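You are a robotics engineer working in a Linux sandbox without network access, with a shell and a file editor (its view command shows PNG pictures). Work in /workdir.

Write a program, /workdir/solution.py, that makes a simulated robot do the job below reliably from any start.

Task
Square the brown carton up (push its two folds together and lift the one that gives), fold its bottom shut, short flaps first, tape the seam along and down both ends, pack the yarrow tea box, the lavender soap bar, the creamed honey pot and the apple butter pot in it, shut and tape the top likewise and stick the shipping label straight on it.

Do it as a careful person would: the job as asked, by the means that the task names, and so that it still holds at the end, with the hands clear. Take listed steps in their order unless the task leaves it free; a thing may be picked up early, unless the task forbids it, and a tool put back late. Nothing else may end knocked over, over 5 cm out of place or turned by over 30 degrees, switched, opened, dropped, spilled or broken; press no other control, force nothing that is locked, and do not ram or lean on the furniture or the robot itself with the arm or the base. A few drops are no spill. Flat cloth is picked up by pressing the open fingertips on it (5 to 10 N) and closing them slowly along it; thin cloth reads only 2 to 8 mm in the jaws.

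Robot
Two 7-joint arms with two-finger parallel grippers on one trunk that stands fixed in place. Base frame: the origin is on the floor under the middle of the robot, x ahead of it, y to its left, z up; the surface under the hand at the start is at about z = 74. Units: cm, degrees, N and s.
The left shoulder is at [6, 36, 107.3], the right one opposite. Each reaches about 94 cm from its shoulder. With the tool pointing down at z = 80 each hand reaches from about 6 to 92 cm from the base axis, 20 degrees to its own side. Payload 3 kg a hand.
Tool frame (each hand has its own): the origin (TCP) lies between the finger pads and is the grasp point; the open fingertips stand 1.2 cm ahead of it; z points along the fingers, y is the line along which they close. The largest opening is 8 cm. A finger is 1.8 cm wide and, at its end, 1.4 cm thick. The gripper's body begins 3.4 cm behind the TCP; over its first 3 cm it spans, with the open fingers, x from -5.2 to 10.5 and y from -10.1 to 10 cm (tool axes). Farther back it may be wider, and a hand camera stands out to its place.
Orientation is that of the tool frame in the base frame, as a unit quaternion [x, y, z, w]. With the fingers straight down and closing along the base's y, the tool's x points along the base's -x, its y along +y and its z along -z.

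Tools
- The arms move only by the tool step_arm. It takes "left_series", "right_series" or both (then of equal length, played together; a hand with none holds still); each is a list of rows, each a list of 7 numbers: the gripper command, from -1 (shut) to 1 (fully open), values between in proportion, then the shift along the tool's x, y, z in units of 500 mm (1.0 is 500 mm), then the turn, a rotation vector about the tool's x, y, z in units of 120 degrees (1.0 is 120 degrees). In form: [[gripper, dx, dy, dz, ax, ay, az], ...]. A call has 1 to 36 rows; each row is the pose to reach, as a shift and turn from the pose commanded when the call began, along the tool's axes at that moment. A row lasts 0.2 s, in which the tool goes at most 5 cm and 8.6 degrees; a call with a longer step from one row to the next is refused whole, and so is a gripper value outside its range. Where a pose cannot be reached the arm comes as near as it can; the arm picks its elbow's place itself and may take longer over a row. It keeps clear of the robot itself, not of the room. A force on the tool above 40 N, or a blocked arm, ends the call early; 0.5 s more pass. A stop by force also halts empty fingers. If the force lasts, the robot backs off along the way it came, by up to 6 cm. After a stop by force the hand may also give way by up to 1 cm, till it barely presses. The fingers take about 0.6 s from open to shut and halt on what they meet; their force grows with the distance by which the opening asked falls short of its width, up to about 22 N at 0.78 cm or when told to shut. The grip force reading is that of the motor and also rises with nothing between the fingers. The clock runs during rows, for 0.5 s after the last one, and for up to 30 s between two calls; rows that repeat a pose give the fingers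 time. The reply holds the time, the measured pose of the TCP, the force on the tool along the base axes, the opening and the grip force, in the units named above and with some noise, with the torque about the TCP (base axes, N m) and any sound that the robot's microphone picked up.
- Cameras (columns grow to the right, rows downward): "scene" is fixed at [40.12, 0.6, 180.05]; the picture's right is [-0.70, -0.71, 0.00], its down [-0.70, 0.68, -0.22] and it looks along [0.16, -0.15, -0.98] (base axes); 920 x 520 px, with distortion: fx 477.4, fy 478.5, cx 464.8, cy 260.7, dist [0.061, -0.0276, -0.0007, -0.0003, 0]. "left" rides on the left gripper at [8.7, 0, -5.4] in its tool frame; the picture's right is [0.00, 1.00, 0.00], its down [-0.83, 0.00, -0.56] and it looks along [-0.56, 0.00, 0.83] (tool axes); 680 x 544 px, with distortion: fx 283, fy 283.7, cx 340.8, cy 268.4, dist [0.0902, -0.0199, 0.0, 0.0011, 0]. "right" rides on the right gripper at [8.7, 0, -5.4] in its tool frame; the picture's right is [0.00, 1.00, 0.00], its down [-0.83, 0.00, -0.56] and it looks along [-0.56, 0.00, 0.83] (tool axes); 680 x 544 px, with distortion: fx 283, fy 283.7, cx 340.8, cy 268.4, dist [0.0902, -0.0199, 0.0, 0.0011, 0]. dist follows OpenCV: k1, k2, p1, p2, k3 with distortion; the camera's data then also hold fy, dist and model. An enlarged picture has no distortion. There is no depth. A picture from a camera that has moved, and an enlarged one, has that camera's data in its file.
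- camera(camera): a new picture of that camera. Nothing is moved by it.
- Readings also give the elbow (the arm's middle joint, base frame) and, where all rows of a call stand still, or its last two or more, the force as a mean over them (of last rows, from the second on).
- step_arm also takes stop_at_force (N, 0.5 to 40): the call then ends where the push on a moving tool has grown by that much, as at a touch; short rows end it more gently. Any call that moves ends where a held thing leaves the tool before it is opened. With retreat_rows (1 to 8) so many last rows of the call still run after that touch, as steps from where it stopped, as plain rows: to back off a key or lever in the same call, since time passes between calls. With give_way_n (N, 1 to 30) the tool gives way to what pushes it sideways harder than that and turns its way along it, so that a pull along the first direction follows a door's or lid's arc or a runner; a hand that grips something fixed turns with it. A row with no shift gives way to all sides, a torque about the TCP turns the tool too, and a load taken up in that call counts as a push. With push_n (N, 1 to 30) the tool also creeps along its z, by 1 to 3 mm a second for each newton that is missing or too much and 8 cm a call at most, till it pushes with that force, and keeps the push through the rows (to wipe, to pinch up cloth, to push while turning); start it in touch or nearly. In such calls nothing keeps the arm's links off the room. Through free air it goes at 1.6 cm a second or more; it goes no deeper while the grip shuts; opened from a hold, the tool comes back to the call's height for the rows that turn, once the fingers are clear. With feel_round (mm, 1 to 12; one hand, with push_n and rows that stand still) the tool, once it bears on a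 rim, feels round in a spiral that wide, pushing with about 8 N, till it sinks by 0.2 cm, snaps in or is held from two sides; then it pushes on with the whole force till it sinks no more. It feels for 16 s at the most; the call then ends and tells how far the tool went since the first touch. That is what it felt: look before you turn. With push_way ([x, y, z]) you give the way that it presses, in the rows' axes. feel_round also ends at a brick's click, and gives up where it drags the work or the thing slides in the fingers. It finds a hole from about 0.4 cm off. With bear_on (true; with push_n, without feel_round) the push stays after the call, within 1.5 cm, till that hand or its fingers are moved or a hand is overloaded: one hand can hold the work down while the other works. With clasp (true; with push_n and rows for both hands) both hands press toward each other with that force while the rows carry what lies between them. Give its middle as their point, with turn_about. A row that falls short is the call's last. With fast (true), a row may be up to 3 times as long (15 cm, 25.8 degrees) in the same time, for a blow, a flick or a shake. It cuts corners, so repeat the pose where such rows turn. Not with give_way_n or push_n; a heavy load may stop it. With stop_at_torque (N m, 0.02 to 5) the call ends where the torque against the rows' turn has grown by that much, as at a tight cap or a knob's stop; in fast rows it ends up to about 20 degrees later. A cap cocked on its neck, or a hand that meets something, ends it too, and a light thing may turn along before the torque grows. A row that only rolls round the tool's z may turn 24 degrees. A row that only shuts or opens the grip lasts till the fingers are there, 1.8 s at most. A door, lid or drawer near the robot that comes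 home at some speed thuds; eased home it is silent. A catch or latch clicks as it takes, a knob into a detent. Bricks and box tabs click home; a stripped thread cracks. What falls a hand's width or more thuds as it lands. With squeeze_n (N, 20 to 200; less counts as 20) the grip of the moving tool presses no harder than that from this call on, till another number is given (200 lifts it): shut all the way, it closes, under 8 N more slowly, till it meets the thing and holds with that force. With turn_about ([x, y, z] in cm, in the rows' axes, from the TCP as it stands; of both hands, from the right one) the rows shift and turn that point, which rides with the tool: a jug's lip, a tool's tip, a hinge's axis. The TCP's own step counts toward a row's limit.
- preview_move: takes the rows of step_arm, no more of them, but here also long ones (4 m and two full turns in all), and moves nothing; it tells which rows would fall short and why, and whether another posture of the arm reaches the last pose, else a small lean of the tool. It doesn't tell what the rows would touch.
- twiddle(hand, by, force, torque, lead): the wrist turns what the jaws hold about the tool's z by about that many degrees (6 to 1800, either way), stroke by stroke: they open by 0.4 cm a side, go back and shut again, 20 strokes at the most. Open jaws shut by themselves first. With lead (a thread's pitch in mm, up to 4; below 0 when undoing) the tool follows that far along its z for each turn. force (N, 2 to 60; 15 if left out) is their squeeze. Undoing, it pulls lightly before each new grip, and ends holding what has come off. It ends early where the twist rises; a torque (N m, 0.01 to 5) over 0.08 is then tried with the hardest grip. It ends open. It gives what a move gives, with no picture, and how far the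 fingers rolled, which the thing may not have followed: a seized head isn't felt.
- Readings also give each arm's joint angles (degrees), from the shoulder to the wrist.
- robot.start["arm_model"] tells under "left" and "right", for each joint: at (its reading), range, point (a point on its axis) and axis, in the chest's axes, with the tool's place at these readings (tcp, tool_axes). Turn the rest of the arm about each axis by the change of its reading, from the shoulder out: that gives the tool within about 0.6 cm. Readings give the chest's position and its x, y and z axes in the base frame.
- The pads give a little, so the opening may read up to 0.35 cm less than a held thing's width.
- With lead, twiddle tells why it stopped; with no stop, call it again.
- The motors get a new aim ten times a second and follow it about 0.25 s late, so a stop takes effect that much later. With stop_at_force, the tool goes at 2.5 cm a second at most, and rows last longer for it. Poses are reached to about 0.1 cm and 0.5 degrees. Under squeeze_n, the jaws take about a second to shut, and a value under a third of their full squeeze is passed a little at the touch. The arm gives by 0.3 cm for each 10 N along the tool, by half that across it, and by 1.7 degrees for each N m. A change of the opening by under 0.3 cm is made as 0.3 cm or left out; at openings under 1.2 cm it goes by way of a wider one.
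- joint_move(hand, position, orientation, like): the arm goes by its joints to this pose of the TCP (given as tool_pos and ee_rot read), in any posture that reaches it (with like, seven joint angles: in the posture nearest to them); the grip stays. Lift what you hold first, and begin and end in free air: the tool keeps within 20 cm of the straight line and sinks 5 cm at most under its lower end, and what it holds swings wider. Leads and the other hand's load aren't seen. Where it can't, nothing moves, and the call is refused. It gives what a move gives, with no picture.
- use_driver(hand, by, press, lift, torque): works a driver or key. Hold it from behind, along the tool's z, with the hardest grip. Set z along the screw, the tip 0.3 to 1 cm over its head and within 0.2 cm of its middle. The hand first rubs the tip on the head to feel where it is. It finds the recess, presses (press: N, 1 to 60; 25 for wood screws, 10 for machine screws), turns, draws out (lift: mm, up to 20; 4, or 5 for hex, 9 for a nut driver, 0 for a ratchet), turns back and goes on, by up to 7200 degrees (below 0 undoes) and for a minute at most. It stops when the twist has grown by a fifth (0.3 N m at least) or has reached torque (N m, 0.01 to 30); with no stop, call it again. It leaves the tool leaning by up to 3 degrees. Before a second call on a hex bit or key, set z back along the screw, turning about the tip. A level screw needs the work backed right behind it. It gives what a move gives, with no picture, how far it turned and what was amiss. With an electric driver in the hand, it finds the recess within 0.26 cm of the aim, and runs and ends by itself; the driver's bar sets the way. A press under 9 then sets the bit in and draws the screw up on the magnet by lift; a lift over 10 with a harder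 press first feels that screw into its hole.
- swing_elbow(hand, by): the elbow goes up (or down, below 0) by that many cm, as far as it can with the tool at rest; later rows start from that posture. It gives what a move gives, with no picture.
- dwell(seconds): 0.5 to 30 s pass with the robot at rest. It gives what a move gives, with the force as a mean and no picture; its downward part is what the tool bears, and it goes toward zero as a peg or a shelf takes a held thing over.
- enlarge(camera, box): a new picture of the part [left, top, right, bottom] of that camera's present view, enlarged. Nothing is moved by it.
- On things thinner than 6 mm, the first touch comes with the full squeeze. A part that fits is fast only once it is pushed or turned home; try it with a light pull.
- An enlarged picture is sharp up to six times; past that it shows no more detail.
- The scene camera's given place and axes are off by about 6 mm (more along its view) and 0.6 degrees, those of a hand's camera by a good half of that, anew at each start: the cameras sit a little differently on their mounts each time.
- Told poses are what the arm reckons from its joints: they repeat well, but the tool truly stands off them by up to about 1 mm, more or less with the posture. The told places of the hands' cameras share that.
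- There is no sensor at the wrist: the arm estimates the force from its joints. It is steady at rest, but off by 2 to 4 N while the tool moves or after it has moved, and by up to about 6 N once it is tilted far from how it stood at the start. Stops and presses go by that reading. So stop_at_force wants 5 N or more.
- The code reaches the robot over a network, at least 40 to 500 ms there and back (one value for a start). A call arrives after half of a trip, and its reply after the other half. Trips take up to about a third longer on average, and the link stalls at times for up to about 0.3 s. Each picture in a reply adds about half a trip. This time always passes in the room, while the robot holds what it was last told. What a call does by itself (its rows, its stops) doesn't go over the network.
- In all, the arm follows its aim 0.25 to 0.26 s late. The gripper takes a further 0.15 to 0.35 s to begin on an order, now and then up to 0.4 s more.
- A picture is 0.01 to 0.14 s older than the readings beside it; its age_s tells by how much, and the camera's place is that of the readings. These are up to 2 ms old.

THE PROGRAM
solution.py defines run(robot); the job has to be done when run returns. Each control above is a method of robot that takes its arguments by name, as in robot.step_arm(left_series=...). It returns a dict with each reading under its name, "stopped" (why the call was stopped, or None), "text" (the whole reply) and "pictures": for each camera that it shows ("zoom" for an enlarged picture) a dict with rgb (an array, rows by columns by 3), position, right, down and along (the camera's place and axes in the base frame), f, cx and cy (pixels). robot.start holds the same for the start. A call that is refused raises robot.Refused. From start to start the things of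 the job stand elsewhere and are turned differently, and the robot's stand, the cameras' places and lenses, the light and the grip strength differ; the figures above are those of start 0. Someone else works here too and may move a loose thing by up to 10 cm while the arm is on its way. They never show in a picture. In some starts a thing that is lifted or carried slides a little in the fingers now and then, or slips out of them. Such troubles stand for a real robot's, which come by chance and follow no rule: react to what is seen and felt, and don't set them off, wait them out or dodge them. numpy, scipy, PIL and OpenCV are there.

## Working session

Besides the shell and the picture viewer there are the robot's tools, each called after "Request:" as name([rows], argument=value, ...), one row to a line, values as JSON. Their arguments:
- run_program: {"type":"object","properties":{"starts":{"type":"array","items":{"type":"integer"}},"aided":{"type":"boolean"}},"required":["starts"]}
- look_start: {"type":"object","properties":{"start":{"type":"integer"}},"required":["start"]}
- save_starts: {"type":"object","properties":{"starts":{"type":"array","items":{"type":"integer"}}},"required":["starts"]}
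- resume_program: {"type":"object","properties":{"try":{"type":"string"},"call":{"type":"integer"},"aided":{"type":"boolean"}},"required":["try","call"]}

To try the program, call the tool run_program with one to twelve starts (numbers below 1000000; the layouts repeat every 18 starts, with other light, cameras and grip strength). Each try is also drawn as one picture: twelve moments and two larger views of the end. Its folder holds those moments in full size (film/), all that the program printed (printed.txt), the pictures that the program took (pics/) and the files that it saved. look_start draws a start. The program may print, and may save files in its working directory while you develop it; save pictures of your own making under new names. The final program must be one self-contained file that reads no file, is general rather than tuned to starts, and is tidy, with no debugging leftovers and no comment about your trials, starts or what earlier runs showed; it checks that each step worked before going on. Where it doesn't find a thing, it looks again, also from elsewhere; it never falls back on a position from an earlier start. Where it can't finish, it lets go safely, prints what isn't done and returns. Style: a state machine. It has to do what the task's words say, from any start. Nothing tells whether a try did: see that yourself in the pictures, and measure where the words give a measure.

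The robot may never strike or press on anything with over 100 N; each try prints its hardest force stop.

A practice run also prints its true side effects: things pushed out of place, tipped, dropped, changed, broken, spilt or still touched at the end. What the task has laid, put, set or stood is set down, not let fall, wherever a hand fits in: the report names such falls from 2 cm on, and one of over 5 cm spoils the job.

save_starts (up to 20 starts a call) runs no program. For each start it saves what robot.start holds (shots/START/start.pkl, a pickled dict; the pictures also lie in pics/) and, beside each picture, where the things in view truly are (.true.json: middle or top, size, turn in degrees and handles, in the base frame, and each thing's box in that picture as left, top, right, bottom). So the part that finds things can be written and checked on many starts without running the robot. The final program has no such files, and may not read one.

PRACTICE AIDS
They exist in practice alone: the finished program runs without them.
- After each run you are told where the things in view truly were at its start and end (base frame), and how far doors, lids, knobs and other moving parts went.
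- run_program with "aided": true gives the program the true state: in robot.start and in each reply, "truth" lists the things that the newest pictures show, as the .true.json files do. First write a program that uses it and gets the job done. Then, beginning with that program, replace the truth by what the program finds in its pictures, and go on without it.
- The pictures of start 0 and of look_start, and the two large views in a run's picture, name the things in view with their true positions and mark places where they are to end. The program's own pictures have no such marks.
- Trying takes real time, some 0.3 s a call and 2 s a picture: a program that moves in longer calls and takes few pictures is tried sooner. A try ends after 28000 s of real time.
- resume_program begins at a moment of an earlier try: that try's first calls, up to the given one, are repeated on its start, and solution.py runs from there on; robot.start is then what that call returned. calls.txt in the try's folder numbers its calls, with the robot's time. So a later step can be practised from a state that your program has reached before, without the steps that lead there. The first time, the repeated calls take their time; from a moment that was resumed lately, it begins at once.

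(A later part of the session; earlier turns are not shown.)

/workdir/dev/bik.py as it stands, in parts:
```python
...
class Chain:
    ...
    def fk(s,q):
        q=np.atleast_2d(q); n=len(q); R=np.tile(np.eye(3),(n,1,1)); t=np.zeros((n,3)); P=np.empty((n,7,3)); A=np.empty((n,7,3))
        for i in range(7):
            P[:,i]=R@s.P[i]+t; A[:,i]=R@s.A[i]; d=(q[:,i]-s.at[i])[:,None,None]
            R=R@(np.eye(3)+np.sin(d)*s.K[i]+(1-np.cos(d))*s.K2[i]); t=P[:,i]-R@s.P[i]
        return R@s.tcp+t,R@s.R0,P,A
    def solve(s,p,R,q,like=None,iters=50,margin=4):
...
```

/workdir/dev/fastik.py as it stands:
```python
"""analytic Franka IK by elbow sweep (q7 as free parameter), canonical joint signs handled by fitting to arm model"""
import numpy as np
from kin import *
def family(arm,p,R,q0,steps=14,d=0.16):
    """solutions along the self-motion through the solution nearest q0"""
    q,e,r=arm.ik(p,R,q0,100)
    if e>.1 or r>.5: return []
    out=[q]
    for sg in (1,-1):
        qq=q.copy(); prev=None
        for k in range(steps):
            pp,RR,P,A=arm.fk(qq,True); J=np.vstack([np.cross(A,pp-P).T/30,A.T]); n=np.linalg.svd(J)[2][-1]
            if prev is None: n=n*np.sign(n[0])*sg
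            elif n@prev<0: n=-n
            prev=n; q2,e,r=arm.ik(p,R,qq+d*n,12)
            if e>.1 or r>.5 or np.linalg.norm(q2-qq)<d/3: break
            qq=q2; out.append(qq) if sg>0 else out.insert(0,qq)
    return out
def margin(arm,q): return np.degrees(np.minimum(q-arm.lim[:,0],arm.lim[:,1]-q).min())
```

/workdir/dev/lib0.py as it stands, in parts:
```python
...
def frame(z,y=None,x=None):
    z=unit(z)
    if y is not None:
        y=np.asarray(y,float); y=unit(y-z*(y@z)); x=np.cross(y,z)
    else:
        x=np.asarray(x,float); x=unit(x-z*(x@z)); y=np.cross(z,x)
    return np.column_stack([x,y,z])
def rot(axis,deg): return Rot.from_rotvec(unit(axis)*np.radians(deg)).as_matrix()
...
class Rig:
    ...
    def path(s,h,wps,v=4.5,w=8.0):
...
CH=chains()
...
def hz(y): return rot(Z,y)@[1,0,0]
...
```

```bash
cd /workdir
cat > dev/t2.py <<'E'
import sys; sys.path.insert(0,'/workdir/dev')
from lib0 import *
def track(h,q,poses,like=None,gain=0):
    c=CH[h]; q=np.radians(q)[None]; p0,R0,_,_=c.fk(q); p0=p0[0];R0=R0[0]; out=[]
    for p,R in poses:
        n=max(1,int(np.linalg.norm(p-p0)/1.0)); sl=Slerp([0,1],Rot.from_matrix([R0,R]))
        for t in np.linspace(0,1,n+1)[1:]:
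            if gain: q=q+gain*(like-q)
            q,ok=c.solve(p0+(p-p0)*t,sl(t).as_matrix(),q,None,4)
        p0,R0=p,R; out.append(np.degrees(q[0]).round().astype(int).tolist())
    return out
DR=np.radians(19)
def gp(P,a,lean):
    b=np.cross(Z,a); R=rot(-b,lean)@frame(b*np.cos(DR)-Z*np.sin(DR),x=Z); return np.asarray(P,float)-R@[-17.8*np.cos(DR),-3.05,17.8*np.sin(DR)],R
a=hz(20);T=np.array([55.15,-21,84.75])
P=[gp(T+s*a+h*Z,a,l) for s,h,l in((16,4,0),(15,-5,0),(12.6,-5,0),(12.6,.6,0),(2,.6,0),(-5,.6,25),(-14,.5,50),(-13.1,-5,50),(-16,-5,35))]
print('real   [-52,34,58,111,42,76,56] [-86,-6,74,140,66,96,9] [-83,-17,61,160,61,102,-19]')
mid=CH['right'].lim.mean(1)
for gname,like,gain in(('min',None,0),('mid.003',mid,.003),('mid.01',mid,.01)):
    o=track('right',[-40,53,50,64,30,101,74],P,like,gain); print(gname,o[4],o[5],o[8])
print(np.degrees(mid))
print('real [79,47,-24,86,-3,46,85]',track('left',[81,36,-27,84,-5,60,81],[(CH['left'].fk(np.radians([79,47,-24,86,-3,46,85]))[0][0],CH['left'].fk(np.radians([79,47,-24,86,-3,46,85]))[1][0])]))
print('real [-18,3,-4,119,11,46,-39]');p,R,_,_=CH['right'].fk(np.radians([-10,3,-12,119,12,46,-39])); print(track('right',[-10,3,-12,119,12,46,-39],[(p[0]-30*Z,R[0]),(p[0],R[0])]))
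E
python3 dev/t2.py
```

```text
real   [-52,34,58,111,42,76,56] [-86,-6,74,140,66,96,9] [-83,-17,61,160,61,102,-19]
min [-51, 34, 58, 111, 41, 76, 57] [-87, -5, 76, 140, 65, 95, 10] [-85, -17, 63, 160, 61, 102, -20]
mid.003 [-46, 30, 51, 110, 45, 79, 55] [-64, -2, 54, 140, 64, 92, 11] [-64, -11, 42, 160, 58, 95, -17]
mid.01 [-35, 26, 38, 110, 51, 84, 51] [-42, -2, 32, 140, 63, 91, 11] [-40, -9, 17, 161, 56, 92, -15]
[  0.   0.   0.  90.   0.  73. -45.]
real [79,47,-24,86,-3,46,85] [[79, 47, -25, 86, -2, 46, 85]]
real [-18,3,-4,119,11,46,-39]
[[-19, 36, 1, 121, 34, 12, -61], [-9, 3, -13, 119, 12, 46, -39]]
```

```bash
cd /workdir && ls && ls runs | tail -60
```

```text
dev
pics
runs
shots
solution.py
start0
002_start5
003_start8
004_start8
005_start8
006_start10
007_start10
008_start0
008_start1
008_start2
008_start3
008_start4
008_start5
009_start11
010_start11
011_start11
012_start11
013_start11
014_start11
015_start11
016_start11
017_start11
018_start11
019_start11
020_start11
021_start11
022_start11
023_start11
024_start11
025_start11
026_start11
027_start11
028_start11
029_start11
030_start11
031_start11
032_start11
033_start11
034_start11
035_start11
036_start11
037_start11
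038_start11
039_start11
040_start11
041_start11
042_start11
043_start11
044_start11
045_start11
046_start11
047_start11
048_start11
```

```bash
cd /workdir && cat dev/lib0.py && cat dev/bik.py && cat dev/kin.py
```

```text
import numpy as np, cv2, json, pickle
from scipy.spatial.transform import Rotation as Rot, Slerp

def unit(v):
    v=np.asarray(v,float); return v/np.linalg.norm(v)
def frame(z,y=None,x=None):
    z=unit(z)
    if y is not None:
        y=np.asarray(y,float); y=unit(y-z*(y@z)); x=np.cross(y,z)
    else:
        x=np.asarray(x,float); x=unit(x-z*(x@z)); y=np.cross(z,x)
    return np.column_stack([x,y,z])
def rot(axis,deg): return Rot.from_rotvec(unit(axis)*np.radians(deg)).as_matrix()
DOWN=frame([0,0,-1],y=[0,1,0])
def down(yaw): return rot([0,0,1],yaw)@DOWN

class Rig:
    def __init__(s,robot):
        s.r=robot; s.last=robot.start
        s.cmd={h:s.pose(h) for h in('left','right')}
        s.grip={h:(1.0 if s.last[h+'_width']>7.9 else s.last[h+'_width']/4-1) for h in('left','right')}
    def pose(s,h):
        return np.array(s.last[h+'_tool_pos'],float),Rot.from_quat(s.last[h+'_ee_rot']).as_matrix()
    def path(s,h,wps,v=4.5,w=8.0):
        p0,R0=s.cmd[h]; out=[]
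        for p,R in wps:
            p=np.asarray(p,float); R=R0 if R is None else R
            rv=Rot.from_matrix(R0.T@R).as_rotvec()
            n=max(1,int(np.ceil(max(np.linalg.norm(p-p0)/v,np.degrees(np.linalg.norm(rv))/w))))
            for k in range(1,n+1):
                out.append((p0+(p-p0)*k/n,R0@Rot.from_rotvec(rv*k/n).as_matrix()))
            p0,R0=p,R
        return out
    def play(s,paths,grip=None,**kw):
        n=max(len(v) for v in paths.values())
        for h in paths:
            paths[h]=paths[h]+[paths[h][-1]]*(n-len(paths[h]))
            if grip and h in grip: s.grip[h]=grip[h]
        for i in range(0,n,36):
            a={}
            for h,pp in paths.items():
                p0,R0=s.cmd[h]
                a[h+'_series']=[[float(s.grip[h])]+list(map(float,R0.T@(p-p0)/50))+list(map(float,np.degrees(Rot.from_matrix(R0.T@R).as_rotvec())/120)) for p,R in pp[i:i+36]]
            s.last=s.r.step_arm(**a,**kw)
            for h,pp in paths.items():
                s.cmd[h]=pp[i:i+36][-1] if not (s.last['stopped'] or 'out of reach' in s.last['text']) else s.pose(h)
            if s.last['stopped']:
                print('STOPPED',s.last['stopped']); break
            if 'out of reach' in s.last['text']:
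                print('REACH',[l for l in s.last['text'].split(chr(10)) if 'reach' in l]); break
        return s.last
    def go(s,h,p,R=None,grip=None,v=4.5,w=8.0,**kw):
        return s.play({h:s.path(h,[(p,R)],v,w)},grip=None if grip is None else {h:grip},**kw)
    def jm(s,h,p,R,**kw):
        s.last=s.r.joint_move(hand=h,position=list(map(float,p)),orientation=list(map(float,Rot.from_matrix(R).as_quat())),**kw)
        s.cmd[h]=s.pose(h)
    def show(s,tag=''):
        L=s.last
        print(tag,'t',L['t'],*[f"\n   {h}: p={L[h+'_tool_pos']} cmd={np.round(s.cmd[h][0],2).tolist()} F={L[h+'_ft_force']} M={L[h+'_moment']} w={L[h+'_width']} gf={L[h+'_finger_force']} q={L[h+'_joint angles']}" for h in('left','right')])
    def snap(s,cam,name=None,box=None):
        r=s.r.camera(camera=cam) if box is None else s.r.enlarge(camera=cam,box=box)
        pic=r['pictures'][cam if box is None else 'zoom']
        if name:
            cv2.imwrite(name+'.png',pic['rgb'][:,:,::-1])
            pickle.dump({k:v for k,v in pic.items() if k!='rgb'},open(name+'.pkl','wb'))
        return pic
def campose(eye,target,up=(0,0,1)):
    """tool pose so that the hand camera stands at eye and looks at target; picture-down is 'up' in the world"""
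    al=unit(np.array(target,float)-eye); u=np.array(up,float); dn=unit(u-al*(u@al)); rt=np.cross(dn,al)
    Cw=np.column_stack([rt,dn,al])
    Ct=np.column_stack([[0,1,0],unit([-0.8277,0,-0.5612]),unit([-0.5612,0,0.8277])])
    R=Cw@Ct.T
    return np.array(eye,float)-R@np.array([8.7,0,-5.4]),R
def proj(pic,P):
    d=np.asarray(P,float)-pic['position']; return np.array([pic['cx']+pic['f']*(d@pic['right'])/(d@pic['along']),pic['cy']+pic['f']*(d@pic['down'])/(d@pic['along'])])
def zoomat(g,h,P,half,name):
    pic=g.snap(h,name); u,v=proj(pic,P); H,W=pic['rgb'].shape[:2]
    u=np.clip(u,half,W-half); v=np.clip(v,half*.8,H-half*.8)
    g.snap(h,name+'_z',box=[int(u-half),int(v-half*.8),int(u+half),int(v+half*.8)])
def truth(g): return {t['name']:t for t in g.last.get('truth',[])}
def angles(g):
    return ' '.join(f"{n.replace('brown carton ','').replace(' flap','').replace('bottom','B').replace('top','T').replace(' ','')}={t['now']:.0f}" for n,t in sorted(truth(g).items()) if 'now' in t)
Z=np.array([0,0,1.])
def carton(g):
    T=truth(g); c=np.array(T['brown carton']['centre']); yaw=T['brown carton']['yaw']
    e=rot(Z,yaw)@[1,0,0]; return c,e,np.cross(Z,e)
def hold(g,hands=('left','right'),n=3):
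    return g.play({h:[g.cmd[h]]*n for h in hands})
def FF(g): return f"FL {g.last['left_ft_force']} FR {g.last['right_ft_force']}"

def r1(v): return np.round(np.asarray(v,float),1).tolist()
def both(g,L,R,grip=None,v=4.5,w=8.0,**kw):
    a=g.path('left',L,v,w); b=g.path('right',R,v,w)
    return g.play({'left':a,'right':b},grip=grip,**kw)
def Q(g): return f"qL {np.round(g.last['left_joint angles']).astype(int).tolist()} qR {np.round(g.last['right_joint angles']).astype(int).tolist()}"
def box(g):
    T=truth(g); i=T['brown carton']; a=rot(Z,i['yaw'])@[1,0,0]; c=np.array(i['centre']); O=(c+T['brown carton back wall']['centre'])/2
    if a[0]<0: a=-a
    O[2]=92.7 if O[2]>85 else 84.5
    return O,a,np.cross(Z,a)
def flap_pose(hinge,out,phi,r,tau,side=1,gap=0,xout=True):
    """fingertips on a flap; side +1 outer face, -1 inner face"""
    p,t=np.radians(phi),np.radians(tau)
    d=-np.sin(p)*out+np.cos(p)*Z; m=np.cos(p)*out+np.sin(p)*Z
    R=frame(-np.sin(t)*out-np.cos(t)*Z,x=out if xout else -out)
    tip=hinge+r*d+side*m*(0.18+gap+0.9*abs(np.cos(p+t)))
    return tip-1.2*R[:,2],R
def fold_pose(hinge,out,phi,r,tau,gap=0):
    """finger side lifts the edge of a spread flap, then the tip presses on its face"""
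    if phi>-tau: return flap_pose(hinge,out,phi,r,tau,1,gap)
    p,t=np.radians(phi),np.radians(tau)
    d=-np.sin(p)*out+np.cos(p)*Z
    R=frame(-np.sin(t)*out-np.cos(t)*Z,x=out)
    tip=hinge+8.6*d+(8.6-r)*R[:,2]+(1.08+gap)*R[:,0]
    return tip-1.2*R[:,2],R

UG=-3.7
ROLLER=np.array([-(14.1-UG),-3.05,0])
def gun_pose(P,a,lean):
    """TCP pose that puts the roller's middle at P; travel is toward -a"""
    b=np.cross(Z,a); R=rot(-b,lean)@frame(b,x=Z)
    return np.asarray(P,float)-R@ROLLER,R
def see(g,cam):
    r=g.r.camera(camera=cam); g.last=dict(g.last); g.last['truth']=r.get('truth',[]); return r['pictures'][cam]
def rep(g,tag):
    T=truth(g); t=T.get('brown carton inside',{}); G=T.get('red tape gun',{})
    print(tag,FF(g),' '.join(w for w in angles(g).split() if 'B=' in w or 'leftw' in w),t.get('top'),t.get('yaw'),G.get('centre'),G.get('yaw'),G.get('tilt'),[n for n in T if 'tape' in n and 'gun' not in n] or '')
from kin import *
from fastik import family, margin
AR=arms()
from bik import chains
CH=chains()
def qof(g,h): return np.radians(g.last[h+'_joint angles'])
def cl(g):
    c=clearance(AR,qof(g,'left'),qof(g,'right')); return f'{c[0]:.0f} {c[1]} {c[2]}'
def jpath(g,h,p,R,like):
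    arm=AR[h]; q1=CH[h].postures(np.asarray(p,float),R,like)[0]; q0=qof(g,h)
    def ok(a,b):
        P=np.array([arm.fk(a+(b-a)*t)[0] for t in np.linspace(0,1,11)]); d=unit(P[-1]-P[0]+1e-9)
        return np.linalg.norm(np.cross(P-P[0],d),axis=1).max()<14 and P[:,2].min()>min(P[0,2],P[-1,2])-3
    n=1
    while not all(ok(q0+(q1-q0)*i/n,q0+(q1-q0)*(i+1)/n) for i in range(n)): n+=1
    for i in range(1,n+1):
        q=q0+(q1-q0)*i/n; g.jm(h,*(arm.fk(q) if i<n else (p,R)),like=np.degrees(q).tolist())
    print('jpath',n,np.round(np.degrees(q1)).astype(int).tolist(),Q(g),cl(g))
def heard(g): return [l for l in g.last['text'].split('\n') if 'heard' in l]
def gunerr(g):
    """turn of the gun in the jaws about the tool's z, from the truth"""
    G=truth(g).get('red tape gun')
    if not G: return None
    p,R=g.pose('right'); d=R.T@(np.array(G['centre'])-p); return round(float(np.degrees(np.arctan2(d[1],-d[0])-np.arctan2(1.7,-UG))),1)
def clasp_pose(P,U,n,pitch):
    c,s=np.cos(np.radians(pitch)),np.sin(np.radians(pitch))
    R=frame(n*c-U*s,x=-U*c-n*s); k=1 if pitch>0 else -1
    return P+0.9*k*U-R@[-0.9*k,0,1.2],R
def pitched(c,p):
    p=np.radians(p); return frame(-Z*np.cos(p)+c*np.sin(p),x=c)
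def hz(y): return rot(Z,y)@[1,0,0]
def pair(g,fl,fr,ph,v=1.6):
    return g.play({'left':g.path('left',[fl(p) for p in ph],v),'right':g.path('right',[fr(p) for p in ph],v)})
up=lambda P,d:(P[0]+d*Z,P[1])
def viewpose(g,h,eye,target):
    o='left' if h=='right' else 'right'; best=None
    for k in range(0,360,30):
        al=unit(target-eye); u=rot(al,k)@unit(np.cross(al,[.3,.2,1])); p,R=campose(eye,target,u)
        for q in CH[h].postures(p,R,np.degrees(qof(g,h)),12)[:3]:
            c=clearance(AR,*((qof(g,o),q) if h=='right' else (q,qof(g,o))))[0]
            low=min(min(A_[2],B_[2])-r for A_,B_,r,n in capsules(AR[h],q)[1:])
            s=min(c,8)+min(low-86,4)*2-np.linalg.norm(q-qof(g,h))
            if best is None or s>best[0]: best=(s,p,R,np.degrees(q),c,low)
    print('view',r1(best[4]),r1(best[5])); jpath(g,h,*best[1:4])
import numpy as np, pickle
from scipy.spatial.transform import Rotation as Rot
class Chain:
    def __init__(s,m,chest=(0,0,107.3)):
        s.at=np.radians(m['at']); s.lim=np.radians(m['range']); s.P=np.array(m['point'])+chest; A=np.array(m['axis'],float); s.A=A/np.linalg.norm(A,axis=1)[:,None]
        s.tcp=np.array(m['tcp'])+chest; s.R0=np.array(m['tool_axes']).T
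        s.K=np.array([np.cross(np.eye(3),a) for a in s.A]); s.K2=s.K@s.K
    def fk(s,q):
        q=np.atleast_2d(q); n=len(q); R=np.tile(np.eye(3),(n,1,1)); t=np.zeros((n,3)); P=np.empty((n,7,3)); A=np.empty((n,7,3))
        for i in range(7):
            P[:,i]=R@s.P[i]+t; A[:,i]=R@s.A[i]; d=(q[:,i]-s.at[i])[:,None,None]
            R=R@(np.eye(3)+np.sin(d)*s.K[i]+(1-np.cos(d))*s.K2[i]); t=P[:,i]-R@s.P[i]
        return R@s.tcp+t,R@s.R0,P,A
    def solve(s,p,R,q,like=None,iters=50,margin=4):
        lo,hi=s.lim[:,0]+np.radians(margin),s.lim[:,1]-np.radians(margin); q=np.clip(np.atleast_2d(q),lo,hi)
        for k in range(iters+1):
            pp,RR,P,A=s.fk(q); e=np.c_[(p-pp)/30,Rot.from_matrix(R@RR.transpose(0,2,1)).as_rotvec()]
            if k==iters: break
            J=np.concatenate([np.cross(A,pp[:,None]-P)/30,A],2).transpose(0,2,1); free=np.ones_like(q)
            for _ in range(2):
                Jf=J*free[:,None]; Ji=Jf.transpose(0,2,1)@np.linalg.inv(Jf@Jf.transpose(0,2,1)+2e-3*np.eye(6))
                pull=0.3*(like-q)*free if like is not None and k<iters-8 else np.zeros_like(q)
                dq=(Ji@(e-(Jf@pull[...,None])[...,0])[...,None])[...,0]+pull
                free=free*((q+dq>lo)&(q+dq<hi))
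            q=np.clip(q+dq*np.minimum(1,.3/(np.abs(dq).max(1,keepdims=True)+1e-9)),lo,hi)
        return q,np.linalg.norm(e,axis=1)<3e-3
    def postures(s,p,R,like,n=30):
        like=np.radians(like); seeds=like+np.random.default_rng(0).normal(0,.6,(n,7))*np.linspace(0,1.5,n)[:,None]
        q,ok=s.solve(p,R,seeds,like); q=q[ok]; return q[np.argsort(np.linalg.norm(q-like,axis=1))]
def chains():
    s=pickle.load(open('/workdir/shots/0/start.pkl','rb')); return {h:Chain(s['arm_model'][h]) for h in('left','right')}
import numpy as np, pickle
from scipy.spatial.transform import Rotation as Rot
def axrot(a,t):
    K=np.array([[0,-a[2],a[1]],[a[2],0,-a[0]],[-a[1],a[0],0]])
    return np.eye(3)+np.sin(t)*K+(1-np.cos(t))*K@K
class Arm:
    def __init__(s,m,chest=(0,0,107.3)):
        s.q0=np.radians(m['at']); s.lim=np.radians(m['range']); s.P=np.array(m['point'])+chest; s.A=np.array(m['axis']); s.A/=np.linalg.norm(s.A,axis=1)[:,None]
        s.tcp=np.array(m['tcp'])+chest; s.R0=np.array(m['tool_axes']).T
    def fk(s,q,full=False):
        R=np.eye(3); t=np.zeros(3); P=[];A=[]
        for i in range(7):
            P.append(R@s.P[i]+t); A.append(R@s.A[i])
            Ri=axrot(s.A[i],q[i]-s.q0[i]); t=t+R@(s.P[i]-Ri@s.P[i]); R=R@Ri
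        p=R@s.tcp+t; Rt=R@s.R0
        return (p,Rt,np.array(P),np.array(A)) if full else (p,Rt)
    def ik(s,p,R,q,iters=60,qn=None,margin=3):
        q=np.array(q,float); lo=s.lim[:,0]+np.radians(margin); hi=s.lim[:,1]-np.radians(margin)
        for k in range(iters):
            pp,RR,P,A=s.fk(q,True)
            e=np.r_[(p-pp)/30,Rot.from_matrix(R@RR.T).as_rotvec()]
            if np.linalg.norm(e)<2e-4 and (qn is None or k>8): break
            J=np.vstack([np.cross(A,pp-P).T/30,A.T])
            w=np.ones(7)
            for _ in range(3):
                Jw=J*w; Ji=Jw.T@np.linalg.inv(Jw@Jw.T+1e-3*np.eye(6))
                dq=Ji@e
                if qn is not None and k<iters-10: dq+=(np.diag(w)-Ji@Jw)@(0.1*(qn-q))
                bad=((q+dq<lo)&(dq<0)|(q+dq>hi)&(dq>0))&(w>0)
                if not bad.any(): break
                w[bad]=0
            m=np.abs(dq).max()
            if m>0.3: dq*=0.3/m
            q=np.clip(q+dq,lo,hi)
        pp,RR=s.fk(q)
        return q,np.linalg.norm(p-pp),np.degrees(np.linalg.norm(Rot.from_matrix(R@RR.T).as_rotvec()))
def arms():
    s=pickle.load(open('/workdir/shots/0/start.pkl','rb'))
    return {h:Arm(s['arm_model'][h]) for h in('left','right')}
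if __name__=='__main__':
    A=arms(); np.set_printoptions(precision=2,suppress=True)
    print(A['right'].fk(np.radians([4.4, 13.6, 8.7, 108.7, -10.3, 38.2, 19.3])))
    print(A['left'].fk(np.radians([21.3, -2.0, 7.4, 128.4, 0.3, 53.5, 28.5])))
    for h in A: print(h,*A[h].fk(np.zeros(7),True),sep='\n')
def capsules(arm,q):
    p,R,P,A=arm.fk(q,True); S,U,E,W,F=P[0],P[2],P[3],P[5],P[6]
    fa=A[4]*np.sign(A[4]@(W-E)); K=W-28*fa; z=R[:,2]
    return [(S,U-6*(U-S)/31.6,6.5,'upper'),(E-4*A[3],E+4*A[3],6.5,'elbow'),(K,W-4*fa,7,'fore'),(W-5*A[5],W+5*A[5],6.5,'wrist'),(p-23*z,p-11*z,5.5,'flange'),
            (p-6.5*z-7.5*R[:,1],p-6.5*z+7.5*R[:,1],3.6,'hand'),(p+R@[9.4,0,-6.7],p+R@[3,0,-8],2.5,'cam'),(p-1.5*z-3.5*R[:,1],p-1.5*z+3.5*R[:,1],2.2,'fingers')]
def segdist(a,b,c,d):
    u,v,w=b-a,d-c,a-c; A,B,C,D,E=u@u,u@v,v@v,u@w,v@w; den=A*C-B*B
    s=np.clip((B*E-C*D)/den,0,1) if den>1e-9 else 0
    t=np.clip((B*s+E)/C,0,1); s=np.clip((B*t-D)/A,0,1)
    return np.linalg.norm(w+s*u-t*v)
def clearance(A,ql,qr):
    return min((segdist(a,b,c,d)-r-s,n,m) for a,b,r,n in capsules(A['left'],ql) for c,d,s,m in capsules(A['right'],qr))
```

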